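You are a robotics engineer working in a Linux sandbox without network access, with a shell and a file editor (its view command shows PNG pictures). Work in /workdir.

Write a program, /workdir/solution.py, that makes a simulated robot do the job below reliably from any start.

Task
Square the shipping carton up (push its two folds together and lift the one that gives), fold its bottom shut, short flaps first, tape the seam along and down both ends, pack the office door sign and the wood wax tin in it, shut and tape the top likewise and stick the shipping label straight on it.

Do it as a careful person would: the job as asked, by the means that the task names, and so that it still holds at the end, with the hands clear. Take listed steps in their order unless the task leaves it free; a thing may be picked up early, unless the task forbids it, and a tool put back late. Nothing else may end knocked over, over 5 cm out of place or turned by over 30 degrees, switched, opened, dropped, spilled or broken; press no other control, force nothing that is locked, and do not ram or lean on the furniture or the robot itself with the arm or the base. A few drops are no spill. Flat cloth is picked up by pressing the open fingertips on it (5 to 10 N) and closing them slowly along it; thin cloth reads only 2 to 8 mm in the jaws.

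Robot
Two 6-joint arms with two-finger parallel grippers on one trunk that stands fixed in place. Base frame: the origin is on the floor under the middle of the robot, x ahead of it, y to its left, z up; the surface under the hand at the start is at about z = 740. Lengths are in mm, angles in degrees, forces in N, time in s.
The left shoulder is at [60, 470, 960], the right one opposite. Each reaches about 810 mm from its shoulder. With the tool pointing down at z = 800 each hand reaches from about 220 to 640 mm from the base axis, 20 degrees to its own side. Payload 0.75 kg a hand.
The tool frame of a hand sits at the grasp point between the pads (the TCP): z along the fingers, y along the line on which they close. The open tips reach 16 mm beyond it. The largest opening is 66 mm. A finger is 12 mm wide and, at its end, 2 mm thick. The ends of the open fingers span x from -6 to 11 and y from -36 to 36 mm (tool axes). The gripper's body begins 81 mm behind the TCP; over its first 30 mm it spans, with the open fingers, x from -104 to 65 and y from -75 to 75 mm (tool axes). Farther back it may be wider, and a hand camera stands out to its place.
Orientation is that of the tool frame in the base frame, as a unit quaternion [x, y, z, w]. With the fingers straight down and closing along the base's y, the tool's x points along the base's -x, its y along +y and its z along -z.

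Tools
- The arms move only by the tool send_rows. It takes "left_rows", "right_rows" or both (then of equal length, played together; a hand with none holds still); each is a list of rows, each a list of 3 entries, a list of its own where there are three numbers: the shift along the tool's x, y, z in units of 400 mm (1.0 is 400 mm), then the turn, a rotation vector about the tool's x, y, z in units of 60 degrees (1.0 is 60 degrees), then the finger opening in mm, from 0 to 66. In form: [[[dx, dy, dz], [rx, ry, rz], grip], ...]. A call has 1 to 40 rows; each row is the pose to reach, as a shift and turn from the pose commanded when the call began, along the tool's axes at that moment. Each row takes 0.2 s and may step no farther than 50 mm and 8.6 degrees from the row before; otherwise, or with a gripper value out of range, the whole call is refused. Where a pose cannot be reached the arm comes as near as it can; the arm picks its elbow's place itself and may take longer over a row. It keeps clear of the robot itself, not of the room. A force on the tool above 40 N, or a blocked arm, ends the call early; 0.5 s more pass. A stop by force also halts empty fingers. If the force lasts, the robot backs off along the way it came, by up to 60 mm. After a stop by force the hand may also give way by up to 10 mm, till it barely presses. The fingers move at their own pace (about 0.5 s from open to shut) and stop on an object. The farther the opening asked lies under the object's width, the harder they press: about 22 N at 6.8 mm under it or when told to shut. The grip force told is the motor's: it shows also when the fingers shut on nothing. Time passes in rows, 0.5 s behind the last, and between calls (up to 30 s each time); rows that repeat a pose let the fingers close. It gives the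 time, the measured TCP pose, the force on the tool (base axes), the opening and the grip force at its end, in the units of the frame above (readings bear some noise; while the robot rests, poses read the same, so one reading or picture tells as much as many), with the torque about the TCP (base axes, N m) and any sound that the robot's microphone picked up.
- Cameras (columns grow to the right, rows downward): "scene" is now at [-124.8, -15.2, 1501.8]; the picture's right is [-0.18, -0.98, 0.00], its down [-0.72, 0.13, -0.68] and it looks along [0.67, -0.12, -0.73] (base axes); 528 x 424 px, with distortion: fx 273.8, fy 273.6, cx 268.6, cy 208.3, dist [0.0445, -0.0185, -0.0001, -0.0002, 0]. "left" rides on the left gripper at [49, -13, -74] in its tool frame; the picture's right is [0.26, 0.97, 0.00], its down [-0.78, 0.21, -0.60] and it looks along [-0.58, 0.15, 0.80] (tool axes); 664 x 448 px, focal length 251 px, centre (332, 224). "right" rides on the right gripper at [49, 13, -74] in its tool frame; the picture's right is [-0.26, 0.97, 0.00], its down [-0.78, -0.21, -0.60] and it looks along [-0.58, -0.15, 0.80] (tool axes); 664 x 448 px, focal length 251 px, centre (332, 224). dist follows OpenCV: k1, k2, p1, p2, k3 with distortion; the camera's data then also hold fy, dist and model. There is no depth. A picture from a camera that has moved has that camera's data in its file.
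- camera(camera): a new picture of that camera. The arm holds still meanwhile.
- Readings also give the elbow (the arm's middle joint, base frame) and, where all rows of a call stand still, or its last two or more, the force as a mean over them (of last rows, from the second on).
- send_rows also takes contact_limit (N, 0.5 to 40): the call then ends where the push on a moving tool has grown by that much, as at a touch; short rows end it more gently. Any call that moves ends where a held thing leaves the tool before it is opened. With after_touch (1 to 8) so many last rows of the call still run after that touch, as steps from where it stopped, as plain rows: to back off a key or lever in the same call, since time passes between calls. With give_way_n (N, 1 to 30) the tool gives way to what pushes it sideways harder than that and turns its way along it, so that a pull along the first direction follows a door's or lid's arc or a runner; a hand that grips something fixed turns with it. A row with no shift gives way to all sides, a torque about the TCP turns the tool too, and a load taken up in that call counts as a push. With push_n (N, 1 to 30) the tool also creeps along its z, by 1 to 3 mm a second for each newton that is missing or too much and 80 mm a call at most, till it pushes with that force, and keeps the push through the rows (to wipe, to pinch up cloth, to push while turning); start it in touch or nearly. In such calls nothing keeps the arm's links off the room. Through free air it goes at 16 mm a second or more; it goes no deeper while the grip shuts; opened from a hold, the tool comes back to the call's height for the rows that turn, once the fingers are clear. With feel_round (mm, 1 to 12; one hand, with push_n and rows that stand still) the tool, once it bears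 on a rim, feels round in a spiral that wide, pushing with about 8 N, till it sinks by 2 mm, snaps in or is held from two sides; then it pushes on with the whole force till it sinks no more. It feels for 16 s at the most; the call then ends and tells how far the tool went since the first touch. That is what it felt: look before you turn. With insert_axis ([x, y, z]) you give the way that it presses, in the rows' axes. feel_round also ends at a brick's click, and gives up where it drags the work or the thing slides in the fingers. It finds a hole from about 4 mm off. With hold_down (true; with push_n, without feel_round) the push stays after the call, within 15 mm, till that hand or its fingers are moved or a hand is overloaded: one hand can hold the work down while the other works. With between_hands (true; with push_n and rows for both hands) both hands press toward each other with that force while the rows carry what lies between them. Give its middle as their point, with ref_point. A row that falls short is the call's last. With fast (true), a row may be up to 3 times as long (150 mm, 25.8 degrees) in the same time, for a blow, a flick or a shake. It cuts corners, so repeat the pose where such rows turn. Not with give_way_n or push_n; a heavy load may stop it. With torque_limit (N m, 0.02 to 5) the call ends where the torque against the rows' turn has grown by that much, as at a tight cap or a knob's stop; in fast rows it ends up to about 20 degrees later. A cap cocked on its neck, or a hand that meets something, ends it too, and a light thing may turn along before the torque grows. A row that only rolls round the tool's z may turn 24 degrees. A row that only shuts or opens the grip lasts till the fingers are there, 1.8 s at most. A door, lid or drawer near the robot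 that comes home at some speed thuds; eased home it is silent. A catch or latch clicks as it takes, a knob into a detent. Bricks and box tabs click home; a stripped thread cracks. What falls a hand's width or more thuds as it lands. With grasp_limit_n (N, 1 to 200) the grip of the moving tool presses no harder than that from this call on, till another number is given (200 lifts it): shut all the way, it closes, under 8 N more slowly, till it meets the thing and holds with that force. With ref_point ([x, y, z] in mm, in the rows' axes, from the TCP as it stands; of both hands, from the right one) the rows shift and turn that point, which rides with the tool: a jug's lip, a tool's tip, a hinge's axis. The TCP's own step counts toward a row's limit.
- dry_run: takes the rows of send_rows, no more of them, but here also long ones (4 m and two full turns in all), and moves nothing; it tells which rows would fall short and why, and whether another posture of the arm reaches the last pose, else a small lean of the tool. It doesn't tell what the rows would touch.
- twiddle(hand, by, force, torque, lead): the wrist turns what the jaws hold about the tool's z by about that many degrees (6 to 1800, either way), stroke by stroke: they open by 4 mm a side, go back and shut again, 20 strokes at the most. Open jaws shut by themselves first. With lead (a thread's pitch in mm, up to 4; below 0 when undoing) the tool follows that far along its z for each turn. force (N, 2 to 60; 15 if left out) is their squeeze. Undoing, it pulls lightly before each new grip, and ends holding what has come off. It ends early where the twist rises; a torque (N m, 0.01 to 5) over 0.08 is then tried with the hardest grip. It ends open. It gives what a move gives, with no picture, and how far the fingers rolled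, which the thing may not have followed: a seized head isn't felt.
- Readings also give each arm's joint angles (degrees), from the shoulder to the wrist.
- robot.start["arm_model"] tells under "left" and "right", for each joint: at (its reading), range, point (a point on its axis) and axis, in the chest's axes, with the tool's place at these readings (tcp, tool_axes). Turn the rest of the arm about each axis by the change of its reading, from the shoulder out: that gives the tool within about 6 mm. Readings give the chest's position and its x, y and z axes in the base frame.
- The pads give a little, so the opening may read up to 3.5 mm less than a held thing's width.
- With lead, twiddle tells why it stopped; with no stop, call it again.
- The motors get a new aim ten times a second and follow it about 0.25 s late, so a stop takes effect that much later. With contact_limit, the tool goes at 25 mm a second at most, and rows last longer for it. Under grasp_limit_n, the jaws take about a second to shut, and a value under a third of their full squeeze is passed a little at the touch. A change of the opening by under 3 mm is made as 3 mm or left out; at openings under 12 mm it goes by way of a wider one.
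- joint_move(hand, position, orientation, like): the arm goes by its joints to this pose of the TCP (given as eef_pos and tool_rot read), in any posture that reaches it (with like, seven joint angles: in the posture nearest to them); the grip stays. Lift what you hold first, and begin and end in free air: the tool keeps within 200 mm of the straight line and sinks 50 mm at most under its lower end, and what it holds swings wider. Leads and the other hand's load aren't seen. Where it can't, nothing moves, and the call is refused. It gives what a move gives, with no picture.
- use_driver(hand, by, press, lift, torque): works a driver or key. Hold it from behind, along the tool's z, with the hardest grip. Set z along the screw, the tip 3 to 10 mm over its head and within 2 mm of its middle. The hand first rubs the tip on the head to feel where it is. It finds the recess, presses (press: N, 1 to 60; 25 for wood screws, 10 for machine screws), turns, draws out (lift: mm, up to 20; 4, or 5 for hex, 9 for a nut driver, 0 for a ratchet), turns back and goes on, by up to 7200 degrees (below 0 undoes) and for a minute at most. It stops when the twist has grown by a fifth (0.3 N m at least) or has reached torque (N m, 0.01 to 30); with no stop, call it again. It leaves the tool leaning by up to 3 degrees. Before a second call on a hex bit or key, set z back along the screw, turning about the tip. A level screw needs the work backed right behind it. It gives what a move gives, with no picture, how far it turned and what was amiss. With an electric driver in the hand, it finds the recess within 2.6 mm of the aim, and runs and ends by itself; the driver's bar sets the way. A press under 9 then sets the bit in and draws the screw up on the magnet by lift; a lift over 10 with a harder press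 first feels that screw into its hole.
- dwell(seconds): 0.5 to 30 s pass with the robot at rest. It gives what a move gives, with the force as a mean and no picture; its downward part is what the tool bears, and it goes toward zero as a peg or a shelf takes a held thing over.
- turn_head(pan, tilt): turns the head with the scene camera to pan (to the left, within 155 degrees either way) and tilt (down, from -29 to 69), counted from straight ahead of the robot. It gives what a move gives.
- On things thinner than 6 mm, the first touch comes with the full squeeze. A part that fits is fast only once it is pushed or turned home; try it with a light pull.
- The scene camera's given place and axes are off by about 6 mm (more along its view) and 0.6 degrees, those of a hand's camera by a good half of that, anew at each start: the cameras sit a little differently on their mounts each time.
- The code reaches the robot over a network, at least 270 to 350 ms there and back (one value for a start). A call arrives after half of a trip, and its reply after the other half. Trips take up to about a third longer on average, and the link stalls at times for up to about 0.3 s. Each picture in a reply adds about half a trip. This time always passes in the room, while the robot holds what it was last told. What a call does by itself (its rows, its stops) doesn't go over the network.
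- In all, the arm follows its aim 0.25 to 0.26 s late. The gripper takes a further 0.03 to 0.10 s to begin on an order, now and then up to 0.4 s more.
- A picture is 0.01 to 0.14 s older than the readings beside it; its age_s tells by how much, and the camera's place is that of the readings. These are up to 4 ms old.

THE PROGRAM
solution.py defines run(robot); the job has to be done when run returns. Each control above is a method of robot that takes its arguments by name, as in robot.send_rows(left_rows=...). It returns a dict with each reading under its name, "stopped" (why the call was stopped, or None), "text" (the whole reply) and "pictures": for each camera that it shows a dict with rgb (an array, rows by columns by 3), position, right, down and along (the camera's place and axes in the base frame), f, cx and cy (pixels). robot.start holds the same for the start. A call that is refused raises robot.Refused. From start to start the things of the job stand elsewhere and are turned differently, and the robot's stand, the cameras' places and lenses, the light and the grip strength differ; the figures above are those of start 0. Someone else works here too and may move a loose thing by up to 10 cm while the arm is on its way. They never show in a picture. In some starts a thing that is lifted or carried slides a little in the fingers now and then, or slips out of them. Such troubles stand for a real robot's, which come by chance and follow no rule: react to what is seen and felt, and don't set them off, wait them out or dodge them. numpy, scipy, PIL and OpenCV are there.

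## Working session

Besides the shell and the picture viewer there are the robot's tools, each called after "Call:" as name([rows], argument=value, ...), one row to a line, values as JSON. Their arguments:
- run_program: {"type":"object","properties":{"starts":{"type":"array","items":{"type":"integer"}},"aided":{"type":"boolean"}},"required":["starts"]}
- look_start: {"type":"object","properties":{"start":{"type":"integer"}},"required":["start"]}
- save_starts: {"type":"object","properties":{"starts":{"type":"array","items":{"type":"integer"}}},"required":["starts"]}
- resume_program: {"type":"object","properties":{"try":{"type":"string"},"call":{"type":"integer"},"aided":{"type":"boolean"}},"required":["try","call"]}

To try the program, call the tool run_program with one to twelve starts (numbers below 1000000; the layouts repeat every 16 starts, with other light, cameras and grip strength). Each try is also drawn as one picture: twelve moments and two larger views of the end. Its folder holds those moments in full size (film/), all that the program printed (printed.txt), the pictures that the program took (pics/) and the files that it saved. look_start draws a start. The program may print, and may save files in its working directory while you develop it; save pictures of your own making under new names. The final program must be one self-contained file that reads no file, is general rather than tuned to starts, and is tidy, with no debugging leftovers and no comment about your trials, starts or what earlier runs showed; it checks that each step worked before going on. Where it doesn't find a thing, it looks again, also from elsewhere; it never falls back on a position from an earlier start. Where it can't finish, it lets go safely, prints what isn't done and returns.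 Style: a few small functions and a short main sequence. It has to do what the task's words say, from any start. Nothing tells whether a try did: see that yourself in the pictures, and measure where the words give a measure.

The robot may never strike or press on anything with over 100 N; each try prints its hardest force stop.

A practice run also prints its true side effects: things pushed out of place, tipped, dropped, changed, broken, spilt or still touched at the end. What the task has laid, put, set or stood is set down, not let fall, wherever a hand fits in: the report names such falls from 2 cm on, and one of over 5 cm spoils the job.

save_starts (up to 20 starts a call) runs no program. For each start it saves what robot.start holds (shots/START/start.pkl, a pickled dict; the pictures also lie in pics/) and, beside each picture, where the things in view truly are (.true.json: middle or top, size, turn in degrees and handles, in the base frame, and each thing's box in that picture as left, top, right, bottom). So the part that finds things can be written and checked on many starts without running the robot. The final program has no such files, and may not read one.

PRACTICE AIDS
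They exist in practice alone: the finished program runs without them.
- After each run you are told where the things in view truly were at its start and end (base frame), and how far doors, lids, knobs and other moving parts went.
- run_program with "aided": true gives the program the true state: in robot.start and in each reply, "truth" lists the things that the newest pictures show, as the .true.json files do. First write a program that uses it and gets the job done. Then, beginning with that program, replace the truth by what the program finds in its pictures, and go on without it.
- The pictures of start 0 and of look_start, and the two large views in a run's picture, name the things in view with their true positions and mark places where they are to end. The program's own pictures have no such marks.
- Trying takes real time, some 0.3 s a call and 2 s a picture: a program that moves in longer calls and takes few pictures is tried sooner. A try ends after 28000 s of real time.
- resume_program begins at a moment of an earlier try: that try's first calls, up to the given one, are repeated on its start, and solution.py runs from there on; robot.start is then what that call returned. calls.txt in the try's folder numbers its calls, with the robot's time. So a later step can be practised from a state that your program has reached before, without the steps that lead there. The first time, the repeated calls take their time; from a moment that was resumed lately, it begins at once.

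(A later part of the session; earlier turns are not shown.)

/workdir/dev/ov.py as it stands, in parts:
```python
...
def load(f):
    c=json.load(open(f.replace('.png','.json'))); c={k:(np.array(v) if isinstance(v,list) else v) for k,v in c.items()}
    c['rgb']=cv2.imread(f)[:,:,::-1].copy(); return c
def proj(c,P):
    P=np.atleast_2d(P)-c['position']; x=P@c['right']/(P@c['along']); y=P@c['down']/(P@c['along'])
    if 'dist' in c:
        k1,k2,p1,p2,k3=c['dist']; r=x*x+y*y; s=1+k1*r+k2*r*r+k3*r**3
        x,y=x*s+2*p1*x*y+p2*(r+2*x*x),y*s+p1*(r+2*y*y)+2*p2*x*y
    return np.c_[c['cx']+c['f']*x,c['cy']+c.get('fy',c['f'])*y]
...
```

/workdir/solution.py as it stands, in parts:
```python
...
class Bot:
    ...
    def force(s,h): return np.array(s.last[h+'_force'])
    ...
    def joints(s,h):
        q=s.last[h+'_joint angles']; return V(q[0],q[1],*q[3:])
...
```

View /tmp/m.png

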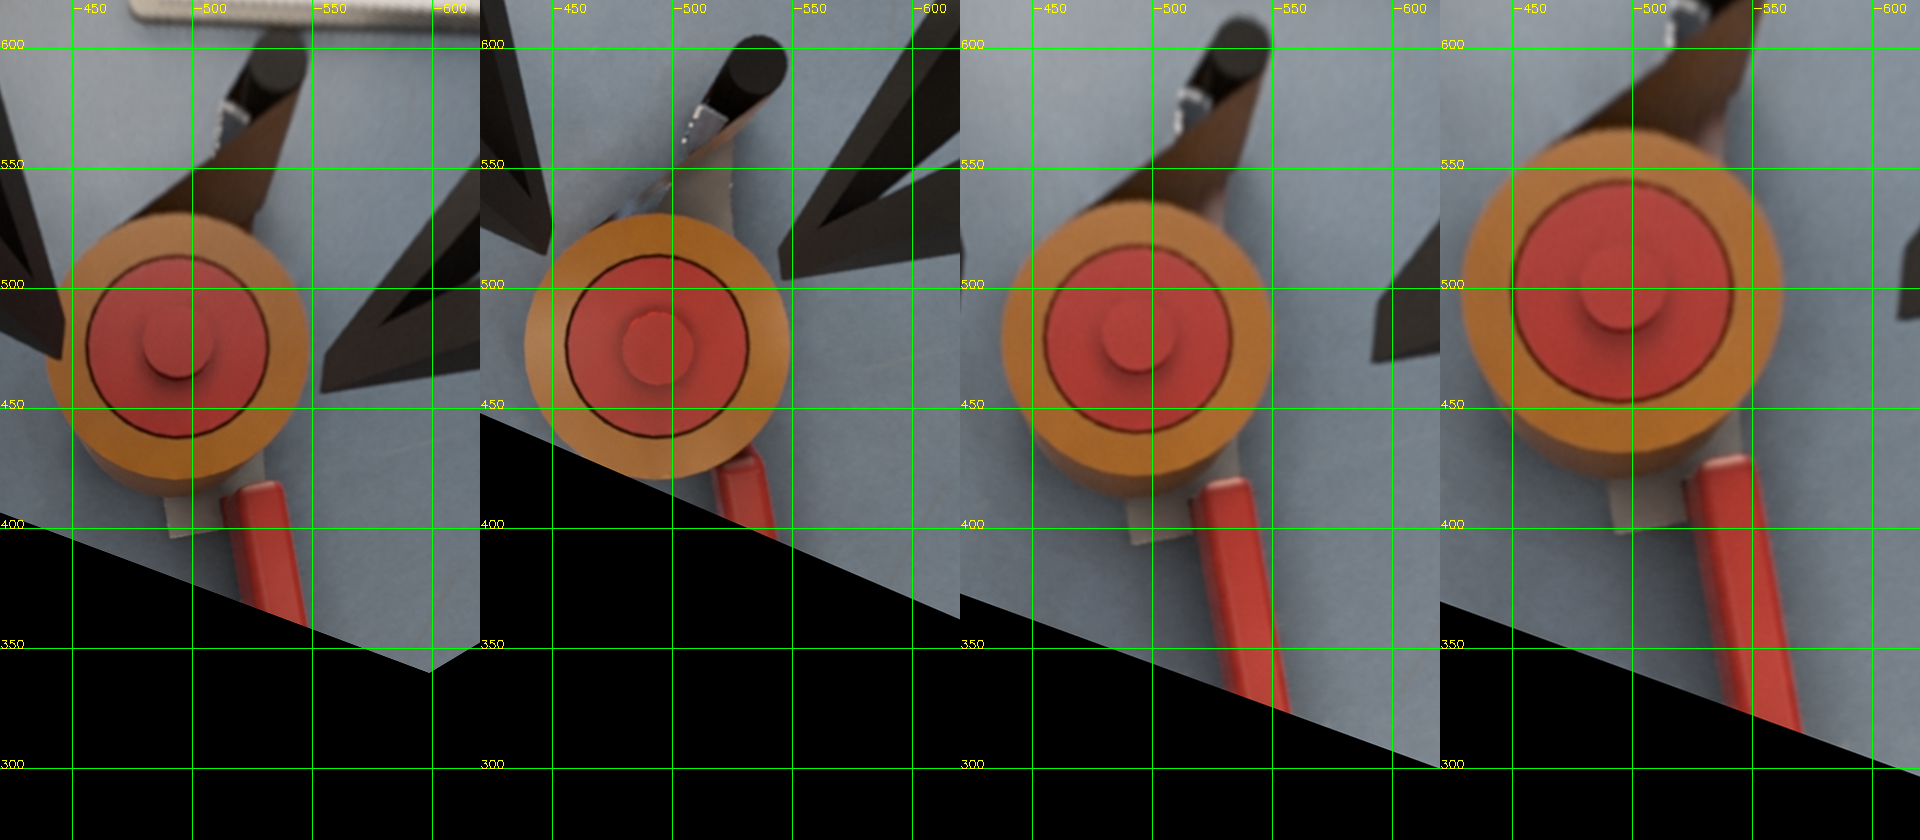

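```bash
cd /workdir && cat > dev/core.py <<'E'
import cv2
import numpy as np
from scipy.ndimage import gaussian_filter1d, map_coordinates
from scipy.optimize import least_squares
from scipy.spatial.transform import Rotation

HANDS = ('left', 'right')
X, Y, Z = np.eye(3)
TABLE = 740.0
TIP = 16.0


class Trouble(Exception):
    """A step failed and the job can't go on."""


# ---------------------------------------------------------------- geometry

def V(*a):
    return np.array(a, float)


def norm(v):
    return float(np.linalg.norm(v))


def unit(v):
    return np.asarray(v, float) / norm(v)


def cos(deg):
    return np.cos(np.radians(deg))


def sin(deg):
    return np.sin(np.radians(deg))


def wrap(deg, period=360):
    return (deg + period / 2) % period - period / 2


def heading(v):
    return float(np.degrees(np.arctan2(v[1], v[0])))


def bearing(deg):
    return V(cos(deg), sin(deg), 0)


def turn_by(vec):
    return cv2.Rodrigues(np.radians(np.asarray(vec, float)))[0]


def turn_of(R):
    return np.degrees(Rotation.from_matrix(R).as_rotvec())


def rot(axis, deg):
    return turn_by(unit(axis) * deg)


def frame(z, y):
    """Tool axes with the fingers along z, closing as nearly along y as can be."""
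    z = unit(z)
    y = unit(y - z * (y @ z))
    return np.column_stack([np.cross(y, z), y, z])


DOWN = frame(-Z, Y)


# ---------------------------------------------------------------- arm model

SHOULDER = {'left': V(60, 470, 960), 'right': V(60, -470, 960)}
MIRROR = {'left': -1, 'right': 1}
FLANGE = frame(X, Y)
LOW, HIGH = V(-170, -100, 20, -172, -102, -172), V(170, 68.5, 170, 172, 123, 172)


def links(hand, q):
    """Elbow, wrist, TCP and tool axes at the joint angles q."""
    s = MIRROR[hand]
    waist = rot(Z, s * q[0])
    elbow = SHOULDER[hand] + waist @ rot(Y, q[1]) @ V(60, 0, 300)
    R = waist @ rot(Y, q[1] + q[2] - 90)
    wrist = elbow + 300 * R[:, 0]
    R = R @ rot(X, s * q[3]) @ rot(Y, q[4]) @ rot(X, s * q[5])
    return elbow, wrist, wrist + 200 * R[:, 0], R @ FLANGE


def forward(hand, q):
    return links(hand, q)[2:]


def inverse(hand, p, R, near):
    """Joint angles for a tool pose, with the wrist posture nearest to 'near'; None beyond reach."""
    s, w = MIRROR[hand], p - 200 * R[:, 2] - SHOULDER[hand]
    d, upper, kink = norm(w), np.hypot(60, 300), np.arctan2(60, 300)
    if not 20 < d < upper + 300:
        return None
    q0 = heading(w)
    q1 = np.degrees(np.arctan2(norm(w[:2]), w[2]) - np.arccos((upper ** 2 + d * d - 9e4) / (2 * upper * d)) - kink)
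    q2 = 180 - np.degrees(np.arccos((upper ** 2 + 9e4 - d * d) / (600 * upper)) - kink)
    M = (rot(Z, q0) @ rot(Y, q1 + q2 - 90)).T @ R @ FLANGE.T
    a, b = np.degrees(np.arctan2(M[1, 0], -M[2, 0])), np.degrees(np.arccos(np.clip(M[0, 0], -1, 1)))
    c = np.degrees(np.arctan2(M[0, 1], M[0, 2]))
    both = V(s * q0, q1, q2, s * a, b, s * c), V(s * q0, q1, q2, wrap(s * a + 180), -b, wrap(s * c + 180))
    return min(both, key=lambda q: np.abs(q - near)[3:].sum() + 1000 * (not allowed(q)))


def allowed(q):
    return q is not None and bool(np.all(q > LOW) and np.all(q < HIGH))
E
cat > dev/motion.py <<'E'


# ---------------------------------------------------------------- motion

class Arm:
    """One arm. Poses are true ones: the calibrated joint offsets are taken out on the way to the motors."""

    def __init__(self, hand, reading):
        self.hand = hand
        self.offsets = np.zeros(6)
        self.mount = np.zeros(6)
        self.read(reading)
        self.sent = self.raw
        self.aim = self.pose
        self.trim = np.zeros(6)
        self.grip = float(np.clip(self.width, 0, 66))

    def read(self, reading):
        get = lambda name: reading[self.hand + '_' + name]
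        self.raw = V(*get('eef_pos')), Rotation.from_quat(get('tool_rot')).as_matrix()
        self.q = np.delete(V(*get('joint angles')), 2)
        self.force, self.width = V(*get('force')), get('width')

    def shifted(self, pose, sign):
        q = inverse(self.hand, *pose, self.q)
        if q is None:
            raise Trouble('the %s hand cannot reach %s' % (self.hand, pose[0].round()))
        return forward(self.hand, q + sign * self.offsets)

    @property
    def pose(self):
        return self.shifted(self.raw, 1)

    def command(self, p, R):
        p, R = self.shifted((p, R), -1)
        return p + self.trim[:3], turn_by(self.trim[3:]) @ R

    def adopt(self, sent):
        """The robot has set the commanded pose by itself."""
        self.sent = sent
        self.aim = self.shifted((sent[0] - self.trim[:3], turn_by(-self.trim[3:]) @ sent[1]), 1)

    def miss(self):
        p, R = self.pose
        return np.r_[self.aim[0] - p, turn_of(self.aim[1] @ R.T)]

    def arc(self, p, R, grip=None):
        """Waypoints of a move that is straight in joint space."""
        q0 = inverse(self.hand, *self.aim, self.q)
        q1 = inverse(self.hand, p, R, q0)
        if not allowed(q1):
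            raise Trouble('the %s hand cannot reach %s' % (self.hand, p.round()))
        n = int(np.abs(q1 - q0).max() / 5) + 1
        return [(*forward(self.hand, q0 + (q1 - q0) * k / n), grip) for k in range(1, n + 1)]


def between(a, b, t):
    return a[0] + (b[0] - a[0]) * t, a[1] @ turn_by(turn_of(a[1].T @ b[1]) * t)


def row(base, pose, grip):
    return [list(base[1].T @ (pose[0] - base[0]) / 400), list(turn_of(base[1].T @ pose[1]) / 60), float(grip)]


class Bot:
    def __init__(self, robot):
        self.robot = robot
        self.reply = robot.start
        self.arms = {hand: Arm(hand, robot.start) for hand in HANDS}
        self.left, self.right = self.arms.values()

    def call(self, name, **args):
        self.reply = getattr(self.robot, name)(**args)
        if 'left_eef_pos' in self.reply:
            for arm in self.arms.values():
                arm.read(self.reply)
        return self.reply

    def sample(self, paths, step, turn):
        """Cuts waypoints (place[, axes[, opening]]; None keeps one) into rows that the hands play together."""
        now = {h: (*self.arms[h].aim, self.arms[h].grip) for h in paths}
        dense = {h: [] for h in paths}
        for k in range(max(map(len, paths.values()))):
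            goal = {}
            for h, path in paths.items():
                given = (*path[min(k, len(path) - 1)], None, None)
                goal[h] = tuple(old if new is None else new for old, new in zip(now[h], given))
            n = max(max(norm(goal[h][0] - now[h][0]) / step, norm(turn_of(now[h][1].T @ goal[h][1])) / turn)
                    for h in paths)
            n = max(1, int(np.ceil(n)))
            for h in paths:
                dense[h] += [(*between(now[h], goal[h], i / n), goal[h][2]) for i in range(1, n + 1)]
            now = goal
        return dense

    def move(self, step=30, turn=6.5, hold=0, **args):
        """Moves the named hands through their waypoints. True if nothing stopped them."""
        paths = {h: args.pop(h) for h in HANDS if h in args}
        dense = self.sample({h: p if isinstance(p, list) else [p] for h, p in paths.items()}, step, turn)
        dense = {h: d + d[-1:] * hold for h, d in dense.items()}
        while next(iter(dense.values())):
            n = min(40, len(next(iter(dense.values()))))
            for h, d in dense.items():
                wide = [k for k in range(1, n) if norm(turn_of(self.arms[h].aim[1].T @ d[k][1])) > 100]
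                n = min([n] + wide)
            if not self.play({h: d[:n] for h, d in dense.items()}, args):
                return False
            dense = {h: d[n:] for h, d in dense.items()}
        return True

    def play(self, dense, options):
        sent = {h: [self.arms[h].sent] + [self.arms[h].command(p, R) for p, R, _ in d] for h, d in dense.items()}
        rows = {h + '_rows': [row(s[0], pose, w[2]) for pose, w in zip(s[1:], dense[h])] for h, s in sent.items()}
        reply = self.call('send_rows', **rows, **options)
        stopped, short = reply['stopped'] or '', 'out of reach' in reply['text']
        for h, s in sent.items():
            arm = self.arms[h]
            arm.grip = dense[h][-1][2]
            if 'as far along' in stopped:
                k = int(stopped.split('row ')[1].split()[0])
                line = s[k][0] - s[k - 1][0]
                arm.adopt(between(s[k - 1], s[k], (arm.raw[0] - s[k - 1][0]) @ line / max(line @ line, 1e-6)))
            elif stopped or short:
                arm.adopt(arm.raw)
            else:
                arm.sent, arm.aim = s[-1], dense[h][-1][:2]
        return not (stopped or short)

    def fly(self, **goals):
        """Moves through free air, straight in joint space."""
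        paths = {h: self.arms[h].arc(*goal) for h, goal in goals.items()}
        if not self.move(step=40, **paths):
            raise Trouble('an arm was stopped on its way')

    def settle(self, *hands, tolerance=1.5, tries=3):
        """Takes out the sag and lag of the soft joints."""
        for _ in range(tries):
            off = [h for h in hands if norm(self.arms[h].miss() * V(1, 1, 1, 1.5, 1.5, 1.5)) > tolerance]
            if not off:
                return
            for h in off:
                self.arms[h].trim += np.clip(self.arms[h].miss() * V(1, 1, 1, .7, .7, .7), -V(9, 9, 9, 3, 3, 3), V(9, 9, 9, 3, 3, 3))
            self.move(**{h: self.arms[h].aim for h in off})

    def picture(self, name):
        return self.call('camera', camera=name)['pictures'][name]


def tip_at(p, R, grip=None):
    return p - TIP * R[:, 2], R, grip
E
cat > dev/dbg.py <<'E'


# ---------------------------------------------------------------- DEV ONLY
import pickle as _pk, base64 as _b64
np.set_printoptions(precision=1, suppress=True, linewidth=170)
class _D: n=0; log={}; out=open('log.txt','w'); pics=[]; bot=None; truth=None; S={}; verbose=True
def P_(*a): print(*a,file=_D.out,flush=True)
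def T(name):
    for x in _D.truth or []:
        if x['name']==name: return x
def tstate():
    o=[]
    for x in _D.truth or []:
        n=x['name']
        if n.startswith('shipping carton'):
            n=''.join(w[0] for w in n.split()[2:]) if 'back' not in n else 'B'+''.join(w[0] for w in n.split()[3:])
            if 'now' in x:
                if abs(x['now'])>1: o.append('%s=%.0f'%(n,x['now']))
            elif n=='': o.insert(0,'C%s y%.0f t%s'%([int(v) for v in x['centre']],x['yaw'],x.get('tilt')))
        elif n=='red tape gun' and x.get('tilt',0)+abs(x['centre'][2]-769)>0: o.append('G%s y%.0f t%s'%([int(v) for v in x['centre']],x['yaw'],x.get('tilt')))
    return ' '.join(sorted(o))
def _mark():
    _D.log[_D.n]=_pk.dumps(({h:a.__dict__ for h,a in _D.bot.arms.items()},_D.S,_D.n))
    _pk.dump(_D.log,open('states.pkl','wb'))
_call=Bot.call
def call(self,name,**a):
    _D.bot=self
    if _D.n and (_D.n not in _D.log or True): _mark()
    r=_call(self,name,**a); _D.n+=1
    if r.get('truth'): _D.truth=r['truth']
    if name=='camera':
        _D.pics.append((_D.n,a['camera'],{k:v for k,v in r['pictures'][a['camera']].items() if k!='rgb'},{h:dict(x.__dict__) for h,x in self.arms.items()},_D.truth))
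        _pk.dump(_D.pics,open('pics.pkl','wb')); cv2.imwrite('p%03d_%s.png'%(_D.n,a['camera']),r['pictures'][a['camera']]['rgb'][:,:,::-1])
        P_('#%d pic %s'%(_D.n,a['camera']),tstate())
    ex=[l for l in r['text'].split('\n') if not l.startswith(('left_','right_','chest','head','clock','left joints','right joints','taken','stops so','stopped'))]
    if ex: P_('   !',' | '.join(ex)[:300])
    return r
Bot.call=call
_play=Bot.play
def play(self,dense,options):
    r=_play(self,dense,options); _mark()
    s='#%d %.0fs'%(_D.n,self.reply['clock'])
    for h in dense:
        a=self.arms[h]; m=-a.miss()
        s+=' %s%s e%s%s F%s w%.1f'%(h[0].upper(),a.pose[0].round().astype(int),m[:3].round().astype(int),m[3:].round().astype(int),a.force.round().astype(int),a.width)
    st=self.reply['stopped']
    P_(s,('STOP '+st[11:75]) if st else '',tstate())
    return r
Bot.play=play
def begin(robot):
    st=robot.start; extra=0
    if 'left_eef_pos' not in st:
        st=robot.dwell(seconds=.5); extra=1
        class W:
            start=st
            def __getattr__(s,k): return getattr(r0,k)
        r0=robot; robot=W()
    b=Bot(robot); _D.bot=b; _D.truth=st.get('truth')
    if globals().get('RESUME'):
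        arms,S,_D.n=_pk.loads(_b64.b64decode(RESUME)); _D.S.update(S); _D.n+=extra
        for h in HANDS: b.arms[h].__dict__.update(arms[h])
    return b
def cframe():
    c=T('shipping carton inside'); u=bearing(c['yaw']); v=np.cross(Z,u)
    return V(*c['top'][:2],740)+v*45,u,v
def ang():
    for n in ('left wall','right wall','back wall'):
        x=T('shipping carton '+n)
        if x: return x['now'] if n!='back wall' else 180-x['now']
E
cat > dev/mk.py <<'E'
import sys,glob,pickle,base64,os
# mk.py main.py [run call]
a=sys.argv[1:]
parts=[p for p in open('/workdir/dev/parts.txt').read().split()]
src=''.join(open('/workdir/dev/'+p).read() for p in parts+['dbg.py',a[0]])
if len(a)>1:
    run=sorted(glob.glob('/workdir/runs/'+a[1]+'*'))[-1]
    src+='\nRESUME=%r\n'%base64.b64encode(pickle.load(open(run+'/states.pkl','rb'))[int(a[2])]).decode()
    print(run)
open('/workdir/solution.py','w').write(src); compile(src,'s','exec')
E
echo "core.py motion.py" > dev/parts.txt
cat > dev/show.py <<'E'
import sys,glob,os,pickle,numpy as np
from PIL import Image, ImageDraw
sys.path.insert(0,'/workdir/dev'); from ov import proj
# show.py [run] [slice|n1,n2] [cols] [scale]
a=sys.argv[1:]
runs=sorted(glob.glob('/workdir/runs/*'))
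run=runs[-1] if not a or a[0]=='-' else [r for r in runs if a[0] in os.path.basename(r)][-1]
ps=pickle.load(open(run+'/pics.pkl','rb'))
if len(a)>1 and a[1]!='-':
    ps=eval('ps[%s]'%a[1]) if ':' in a[1] else [p for p in ps if p[0] in [int(x) for x in a[1].split(',')]]
cols=int(a[2]) if len(a)>2 else 3; sc=float(a[3]) if len(a)>3 else 0.7
w,h=int(664*sc),int(448*sc)
W=Image.new('RGB',(w*cols,h*((len(ps)+cols-1)//cols)))
for k,(n,name,c,*_) in enumerate(ps):
    im=Image.open(run+'/p%03d_%s.png'%(n,name)).convert('RGB').point(lambda v:255*(v/255)**.8)
    if name=='scene':
        u,v=proj(c,[[float(os.environ.get('CX',400)),float(os.environ.get('CY',-130)),float(os.environ.get('CZ',880))]])[0]; s=c['f']*float(os.environ.get('ZM',.45))
        im=im.crop((int(u-s),int(v-s*.675),int(u+s),int(v+s*.675)))
    elif c['down'][2]>0: im=im.rotate(180)
    im=im.resize((w,h),Image.LANCZOS)
    ImageDraw.Draw(im).text((3,3),'%d %s'%(n,name),fill=(255,255,0))
    W.paste(im,((k%cols)*w,(k//cols)*h))
W.save('/tmp/m.png'); print(run,len(ps))
E
cat > dev/log.sh <<'E'
#!/bin/bash
# log.sh [run] [n]
r=$(ls -d /workdir/runs/*${1}* | tail -1); echo $r; tail -n ${2:-60} $r/log.txt | sed 's/  */ /g; s/\[ /[/g' | cut -c1-${3:-230}
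E
chmod +x dev/log.sh
cat > dev/e3.py <<'E'
def run(robot):
    b=begin(robot); R_,L_=b.right,b.left
    R_.offsets=V(-0.8,0.43,-1.0,1.46,1.9,-1.63); L_.offsets=V(1.36,1.0,-.15,-3.79,.88,3.93)
    for a in (R_,L_): a.adopt(a.sent)
    g=T('red tape gun'); gx=bearing(g['yaw']); gy=np.cross(Z,gx); H=V(*g['handles'][0])
    Rg=frame(-Z,gy); p=H+gx*45
    b.fly(left=(V(250,330,1000),DOWN,66),right=(p+Z*90,Rg,60)); b.picture('scene')
    b.move(right=(p-Z*8,)); b.settle('right'); b.picture('right')
    b.move(right=(None,None,0),hold=4); b.picture('right')
    b.move(right=(p+Z*100,),step=15); b.picture('right'); b.picture('scene')
    G=np.column_stack([gx,gy,Z]); rel=G.T@Rg; roller=V(141.5+93.4-45,-33.5,8)
    def gun(pr,t,phi):
        x=-(t*cos(phi)+Z*sin(phi)); y=-t*sin(phi)+Z*cos(phi); G=np.column_stack([x,y,np.cross(x,y)])
        return pr-G@roller,G@rel
    t=bearing(160)
    for phi in (100,70,40,20): P_(phi,inverse('right',*gun(V(500,-150,850),t,phi),R_.q))
    b.move(right=(p+Z*200,))
    b.fly(right=gun(V(500,-150,900),t,40)); b.picture('right'); b.picture('scene')
    b.move(right=gun(V(500,-150,900),t,100)); b.picture('right'); b.picture('scene')
    b.move(right=gun(V(500,-150,900),t,20)); b.picture('right'); b.picture('scene')
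E
python3 dev/mk.py e3.py
```

```text
(no output)
```

Call:
run_program(starts=[9], aided=true)

```text
start 9: the program ran to its end; ended at 33 s after 23 calls; force stops 0; side effects: order gun is still touched; picture: runs/012_start9/film.png
truly, at the start (base frame, mm): shipping carton middle [415.0, -100.0, 742.0], turned -73.0 degrees; office door sign middle [335.0, 72.0, 752.0], turned 10.0 degrees; shipping carton inside top [373.0, -113.0, 818.0], turned -73.0 degrees; wood wax tin middle [390.0, 204.0, 753.0], turned 66.0 degrees; shipping label middle [545.0, 128.0, 815.0], turned -69.0 degrees; shipping carton left bottom flap middle [324.0, -92.0, 748.0], turned to 0.0 degrees (shut 90.0, open 0.0); shipping carton front bottom flap middle [330.0, -126.0, 742.0], turned to 0.0 degrees (shut 90.0, open 0.0); shipping carton left wall middle [405.0, -67.0, 748.0], turned to 2.0 degrees (shut 90.0, open 0.0); shipping carton back bottom flap middle [374.0, -270.0, 751.0], turned to 0.0 degrees (shut 90.0, open 0.0); shipping carton back wall middle [459.0, -244.0, 751.0], turned to 178.0 degrees (shut 90.0, open 0.0); shipping carton left top flap middle [486.0, -42.0, 748.0], turned to 0.0 degrees (shut 90.0, open 0.0); shipping carton front top flap middle [500.0, -74.0, 742.0], turned to 0.0 degrees (shut 90.0, open 0.0); shipping carton back top flap middle [544.0, -218.0, 751.0], turned to 0.0 degrees (shut 90.0, open 0.0); label feeder middle [569.0, 138.0, 777.0], turned -69.0 degrees; red tape gun middle [476.0, -457.0, 769.0], turned 11.0 degrees
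truly, at the end (base frame, mm): shipping carton middle [415.0, -100.0, 742.0], turned -73.0 degrees; office door sign middle [335.0, 72.0, 752.0], turned 10.0 degrees; shipping carton inside top [373.0, -113.0, 818.0], turned -73.0 degrees; wood wax tin middle [390.0, 204.0, 753.0], turned 66.0 degrees; shipping label middle [545.0, 128.0, 815.0], turned -69.0 degrees; red tape gun middle [400.0, -58.0, 987.0], turned 17.0 degrees; shipping carton left bottom flap middle [324.0, -92.0, 748.0], turned to 0.0 degrees (shut 90.0, open 0.0); shipping carton left wall middle [405.0, -67.0, 748.0], turned to 2.0 degrees (shut 90.0, open 0.0); shipping carton front bottom flap middle [330.0, -126.0, 742.0], turned to 0.0 degrees (shut 90.0, open 0.0); shipping carton left top flap middle [486.0, -42.0, 748.0], turned to 0.0 degrees (shut 90.0, open 0.0); shipping carton front top flap middle [500.0, -74.0, 742.0], turned to 0.0 degrees (shut 90.0, open 0.0); shipping carton back bottom flap middle [374.0, -270.0, 751.0], turned to 0.0 degrees (shut 90.0, open 0.0); shipping carton back wall middle [459.0, -244.0, 751.0], turned to 178.0 degrees (shut 90.0, open 0.0); shipping carton back top flap middle [544.0, -218.0, 751.0], turned to 0.0 degrees (shut 90.0, open 0.0); label feeder middle [569.0, 138.0, 777.0], turned -69.0 degrees
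truly, parts that move: shipping carton left bottom flap turns from 90 (shut) to 0 (open) degrees: 0 at the start, 0 to 0 on the way, 0 at the end; shipping carton front bottom flap turns from 90 (shut) to 0 (open) degrees: 0 at the start, 0 to 0 on the way, 0 at the end; shipping carton left wall turns from 90 (shut) to 0 (open) degrees: 2 at the start, 2 to 2 on the way, 2 at the end; shipping carton back bottom flap turns from 90 (shut) to 0 (open) degrees: 0 at the start, 0 to 0 on the way, 0 at the end; shipping carton back wall turns from 90 (shut) to 0 (open) degrees: 178 at the start, 178 to 178 on the way, 178 at the end; shipping carton left top flap turns from 90 (shut) to 0 (open) degrees: 0 at the start, 0 to 0 on the way, 0 at the end; shipping carton front top flap turns from 90 (shut) to 0 (open) degrees: 0 at the start, 0 to 0 on the way, 0 at the end; shipping carton back top flap turns from 90 (shut) to 0 (open) degrees: 0 at the start, 0 to 0 on the way, 0 at the end
```

```bash
cd /workdir; dev/log.sh; CY=-250 python3 dev/show.py - 1: 4 .65
```

```text
/workdir/runs/012_start9
#1 3s L[250 328 1000] e[0 -2 0][0 0 0] F[2 -1 1] w66.1 R[432 -479 853] e[-1 5 -6][1 1 0] F[4 0 0] w60.0 Bw=178 C[415, -100, 742] y-73 t0 lw=2
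#2 pic scene Bw=178 C[415, -100, 742] y-73 t0 lw=2
#3 6s R[434 -480 763] e[2 4 2][1 -1 0] F[1 0 3] w60.0 Bw=178 C[415, -100, 742] y-73 t0 lw=2
#4 6s R[433 -481 760] e[1 3 -1][0 0 0] F[1 -1 2] w60.0 Bw=178 C[415, -100, 742] y-73 t0 lw=2
#5 8s R[430 -483 760] e[-2 1 -1][0 0 1] F[0 0 1] w60.0 Bw=178 C[415, -100, 742] y-73 t0 lw=2
#6 9s R[430 -484 760] e[-2 0 -1][0 0 0] F[0 0 1] w60.0 Bw=178 C[415, -100, 742] y-73 t0 lw=2
#7 pic right Bw=178 C[415, -100, 742] y-73 t0 lw=2 rw=2
#8 11s R[430 -484 760] e[-2 -1 -1][0 0 0] F[0 0 2] w21.7 Bw=178 C[415, -100, 742] y-73 t0 lw=2 rw=2
#9 pic right Bw=178 C[415, -100, 742] y-73 t0 lw=2 rw=2
#10 14s R[422 -485 855] e[-10 -2 -14][0 2 0] F[0 1 -7] w22.0 Bw=178 C[415, -100, 742] y-73 t0 G[463, -458, 814] y11 t18 lw=2 rw=2
#11 pic right Bw=178 C[415, -100, 742] y-73 t0 G[463, -458, 814] y11 t18 lw=2 rw=2
#12 pic scene Bw=178 C[415, -100, 742] y-73 t0 G[463, -458, 814] y11 t18 lw=2 rw=2
100 [15. 29.2 93.3 110.6 61.1 62.1]
70 [23.8 16.6 112.9 121.3 57.7 21.3]
40 [35.2 14.4 128. 138.8 60. -26.3]
20 [42.1 21.3 133.4 149.7 67.8 -57.5]
#13 17s R[425 -487 954] e[-7 -4 -15][0 3 0] F[1 0 -6] w21.7 Bw=178 C[415, -100, 742] y-73 t0 G[454, -463, 897] y11 t40 rw=2
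#14 22s R[384 -116 1036] e[0 -8 -12][-2 2 0] F[4 2 -5] w21.7 Bw=178 C[415, -100, 742] y-73 t0 G[431, -73, 1029] y28 t104 lw=2 rw=2
#15 24s R[386 -108 1037] e[0 -8 -10][-2 2 0] F[3 0 -5] w21.7 Bw=178 C[415, -100, 742] y-73 t0 G[438, -71, 1028] y26 t112 lw=2 rw=2
#16 pic right Bw=178 C[415, -100, 742] y-73 t0 G[438, -71, 1028] y26 t112 lw=2
#17 pic scene Bw=178 C[415, -100, 742] y-73 t0 G[438, -71, 1028] y26 t112 lw=2
#18 28s R[560 -172 1070] e[-5 -7 -11][-2 1 0] F[-4 -1 -4] w21.7 Bw=178 C[415, -100, 742] y-73 t0 G[587, -126, 1031] y87 t123 lw=2
#19 pic right Bw=178 C[415, -100, 742] y-73 t0 G[587, -125, 1031] y87 t123 lw=2
#20 pic scene Bw=178 C[415, -100, 742] y-73 t0 G[587, -125, 1031] y87 t123 lw=2
#21 32s R[345 -92 984] e[-1 -7 -13][-2 2 0] F[3 2 -7] w21.7 Bw=178 C[415, -100, 742] y-73 t0 G[399, -57, 987] y17 t101 lw=2
#22 pic right Bw=178 C[415, -100, 742] y-73 t0 G[400, -58, 987] y17 t101 lw=2
#23 pic scene Bw=178 C[415, -100, 742] y-73 t0 G[400, -58, 987] y17 t101 lw=2
/workdir/runs/012_start9 10
```

View /tmp/m.png

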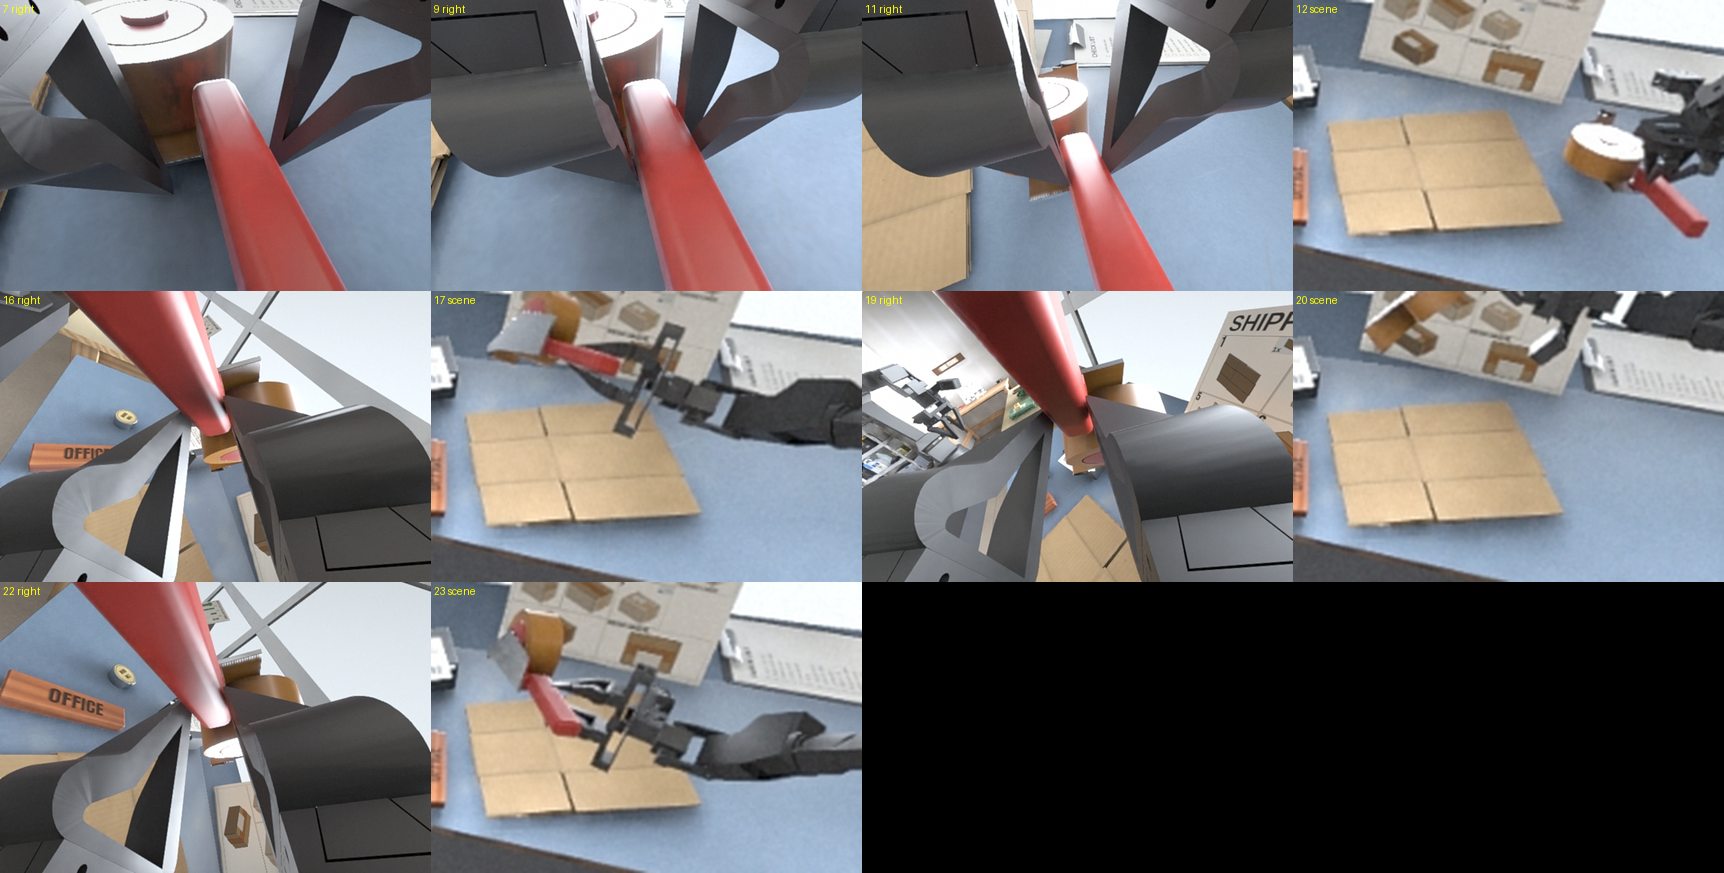

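```bash
cd /workdir; ls; ls dev runs; cat dev/core.py dev/motion.py
```

```text
dev
pics
runs
shots
solution.py
start0
dev:
cal.py
cal2.py
core.py
dbg.py
e1.py
e2.py
e3.py
g1.py
lib0.py
lib1.py
log.sh
mk.py
mont.py
motion.py
ov.py
parts.txt
show.py

runs:
002_start12
003_start12
004_start12
005_start1
006_start1
007_start11
008_start11
009_start11
010_start11
011_start12
011_start8
011_start9
012_start9
import cv2
import numpy as np
from scipy.ndimage import gaussian_filter1d, map_coordinates
from scipy.optimize import least_squares
from scipy.spatial.transform import Rotation

HANDS = ('left', 'right')
X, Y, Z = np.eye(3)
TABLE = 740.0
TIP = 16.0


class Trouble(Exception):
    """A step failed and the job can't go on."""


# ---------------------------------------------------------------- geometry

def V(*a):
    return np.array(a, float)


def norm(v):
    return float(np.linalg.norm(v))


def unit(v):
    return np.asarray(v, float) / norm(v)


def cos(deg):
    return np.cos(np.radians(deg))


def sin(deg):
    return np.sin(np.radians(deg))


def wrap(deg, period=360):
    return (deg + period / 2) % period - period / 2


def heading(v):
    return float(np.degrees(np.arctan2(v[1], v[0])))


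def bearing(deg):
    return V(cos(deg), sin(deg), 0)


def turn_by(vec):
    return cv2.Rodrigues(np.radians(np.asarray(vec, float)))[0]


def turn_of(R):
    return np.degrees(Rotation.from_matrix(R).as_rotvec())


def rot(axis, deg):
    return turn_by(unit(axis) * deg)


def frame(z, y):
    """Tool axes with the fingers along z, closing as nearly along y as can be."""
    z = unit(z)
    y = unit(y - z * (y @ z))
    return np.column_stack([np.cross(y, z), y, z])


DOWN = frame(-Z, Y)


# ---------------------------------------------------------------- arm model

SHOULDER = {'left': V(60, 470, 960), 'right': V(60, -470, 960)}
MIRROR = {'left': -1, 'right': 1}
FLANGE = frame(X, Y)
LOW, HIGH = V(-170, -100, 20, -172, -102, -172), V(170, 68.5, 170, 172, 123, 172)


def links(hand, q):
    """Elbow, wrist, TCP and tool axes at the joint angles q."""
    s = MIRROR[hand]
    waist = rot(Z, s * q[0])
    elbow = SHOULDER[hand] + waist @ rot(Y, q[1]) @ V(60, 0, 300)
    R = waist @ rot(Y, q[1] + q[2] - 90)
    wrist = elbow + 300 * R[:, 0]
    R = R @ rot(X, s * q[3]) @ rot(Y, q[4]) @ rot(X, s * q[5])
    return elbow, wrist, wrist + 200 * R[:, 0], R @ FLANGE


def forward(hand, q):
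    return links(hand, q)[2:]


def inverse(hand, p, R, near):
    """Joint angles for a tool pose, with the wrist posture nearest to 'near'; None beyond reach."""
    s, w = MIRROR[hand], p - 200 * R[:, 2] - SHOULDER[hand]
    d, upper, kink = norm(w), np.hypot(60, 300), np.arctan2(60, 300)
    if not 20 < d < upper + 300:
        return None
    q0 = heading(w)
    q1 = np.degrees(np.arctan2(norm(w[:2]), w[2]) - np.arccos((upper ** 2 + d * d - 9e4) / (2 * upper * d)) - kink)
    q2 = 180 - np.degrees(np.arccos((upper ** 2 + 9e4 - d * d) / (600 * upper)) - kink)
    M = (rot(Z, q0) @ rot(Y, q1 + q2 - 90)).T @ R @ FLANGE.T
    a, b = np.degrees(np.arctan2(M[1, 0], -M[2, 0])), np.degrees(np.arccos(np.clip(M[0, 0], -1, 1)))
    c = np.degrees(np.arctan2(M[0, 1], M[0, 2]))
    both = V(s * q0, q1, q2, s * a, b, s * c), V(s * q0, q1, q2, wrap(s * a + 180), -b, wrap(s * c + 180))
    return min(both, key=lambda q: np.abs(q - near)[3:].sum() + 1000 * (not allowed(q)))


def allowed(q):
    return q is not None and bool(np.all(q > LOW) and np.all(q < HIGH))


# ---------------------------------------------------------------- motion

class Arm:
    """One arm. Poses are true ones: the calibrated joint offsets are taken out on the way to the motors."""

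    def __init__(self, hand, reading):
        self.hand = hand
        self.offsets = np.zeros(6)
        self.mount = np.zeros(6)
        self.read(reading)
        self.sent = self.raw
        self.aim = self.pose
        self.trim = np.zeros(6)
        self.grip = float(np.clip(self.width, 0, 66))

    def read(self, reading):
        get = lambda name: reading[self.hand + '_' + name]
        self.raw = V(*get('eef_pos')), Rotation.from_quat(get('tool_rot')).as_matrix()
        self.q = np.delete(V(*get('joint angles')), 2)
        self.force, self.width = V(*get('force')), get('width')

    def shifted(self, pose, sign):
        q = inverse(self.hand, *pose, self.q)
        if q is None:
            raise Trouble('the %s hand cannot reach %s' % (self.hand, pose[0].round()))
        return forward(self.hand, q + sign * self.offsets)

    @property
    def pose(self):
        return self.shifted(self.raw, 1)

    def command(self, p, R):
        p, R = self.shifted((p, R), -1)
        return p + self.trim[:3], turn_by(self.trim[3:]) @ R

    def adopt(self, sent):
        """The robot has set the commanded pose by itself."""
        self.sent = sent
        self.aim = self.shifted((sent[0] - self.trim[:3], turn_by(-self.trim[3:]) @ sent[1]), 1)

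    def miss(self):
        p, R = self.pose
        return np.r_[self.aim[0] - p, turn_of(self.aim[1] @ R.T)]

    def arc(self, p, R, grip=None):
        """Waypoints of a move that is straight in joint space."""
        q0 = inverse(self.hand, *self.aim, self.q)
        q1 = inverse(self.hand, p, R, q0)
        if not allowed(q1):
            raise Trouble('the %s hand cannot reach %s' % (self.hand, p.round()))
        n = int(np.abs(q1 - q0).max() / 5) + 1
        return [(*forward(self.hand, q0 + (q1 - q0) * k / n), grip) for k in range(1, n + 1)]


def between(a, b, t):
    return a[0] + (b[0] - a[0]) * t, a[1] @ turn_by(turn_of(a[1].T @ b[1]) * t)


def row(base, pose, grip):
    return [list(base[1].T @ (pose[0] - base[0]) / 400), list(turn_of(base[1].T @ pose[1]) / 60), float(grip)]


class Bot:
    def __init__(self, robot):
        self.robot = robot
        self.reply = robot.start
        self.arms = {hand: Arm(hand, robot.start) for hand in HANDS}
        self.left, self.right = self.arms.values()

    def call(self, name, **args):
        self.reply = getattr(self.robot, name)(**args)
        if 'left_eef_pos' in self.reply:
            for arm in self.arms.values():
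                arm.read(self.reply)
        return self.reply

    def sample(self, paths, step, turn):
        """Cuts waypoints (place[, axes[, opening]]; None keeps one) into rows that the hands play together."""
        now = {h: (*self.arms[h].aim, self.arms[h].grip) for h in paths}
        dense = {h: [] for h in paths}
        for k in range(max(map(len, paths.values()))):
            goal = {}
            for h, path in paths.items():
                given = (*path[min(k, len(path) - 1)], None, None)
                goal[h] = tuple(old if new is None else new for old, new in zip(now[h], given))
            n = max(max(norm(goal[h][0] - now[h][0]) / step, norm(turn_of(now[h][1].T @ goal[h][1])) / turn)
                    for h in paths)
            n = max(1, int(np.ceil(n)))
            for h in paths:
                dense[h] += [(*between(now[h], goal[h], i / n), goal[h][2]) for i in range(1, n + 1)]
            now = goal
        return dense

    def move(self, step=30, turn=6.5, hold=0, **args):
        """Moves the named hands through their waypoints. True if nothing stopped them."""
        paths = {h: args.pop(h) for h in HANDS if h in args}
        dense = self.sample({h: p if isinstance(p, list) else [p] for h, p in paths.items()}, step, turn)
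        dense = {h: d + d[-1:] * hold for h, d in dense.items()}
        while next(iter(dense.values())):
            n = min(40, len(next(iter(dense.values()))))
            for h, d in dense.items():
                wide = [k for k in range(1, n) if norm(turn_of(self.arms[h].aim[1].T @ d[k][1])) > 100]
                n = min([n] + wide)
            if not self.play({h: d[:n] for h, d in dense.items()}, args):
                return False
            dense = {h: d[n:] for h, d in dense.items()}
        return True

    def play(self, dense, options):
        sent = {h: [self.arms[h].sent] + [self.arms[h].command(p, R) for p, R, _ in d] for h, d in dense.items()}
        rows = {h + '_rows': [row(s[0], pose, w[2]) for pose, w in zip(s[1:], dense[h])] for h, s in sent.items()}
        reply = self.call('send_rows', **rows, **options)
        stopped, short = reply['stopped'] or '', 'out of reach' in reply['text']
        for h, s in sent.items():
            arm = self.arms[h]
            arm.grip = dense[h][-1][2]
            if 'as far along' in stopped:
                k = int(stopped.split('row ')[1].split()[0])
                line = s[k][0] - s[k - 1][0]
                arm.adopt(between(s[k - 1], s[k], (arm.raw[0] - s[k - 1][0]) @ line / max(line @ line, 1e-6)))
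            elif stopped or short:
                arm.adopt(arm.raw)
            else:
                arm.sent, arm.aim = s[-1], dense[h][-1][:2]
        return not (stopped or short)

    def fly(self, **goals):
        """Moves through free air, straight in joint space."""
        paths = {h: self.arms[h].arc(*goal) for h, goal in goals.items()}
        if not self.move(step=40, **paths):
            raise Trouble('an arm was stopped on its way')

    def settle(self, *hands, tolerance=1.5, tries=3):
        """Takes out the sag and lag of the soft joints."""
        for _ in range(tries):
            off = [h for h in hands if norm(self.arms[h].miss() * V(1, 1, 1, 1.5, 1.5, 1.5)) > tolerance]
            if not off:
                return
            for h in off:
                self.arms[h].trim += np.clip(self.arms[h].miss() * V(1, 1, 1, .7, .7, .7), -V(9, 9, 9, 3, 3, 3), V(9, 9, 9, 3, 3, 3))
            self.move(**{h: self.arms[h].aim for h in off})

    def picture(self, name):
        return self.call('camera', camera=name)['pictures'][name]


def tip_at(p, R, grip=None):
    return p - TIP * R[:, 2], R, grip
```

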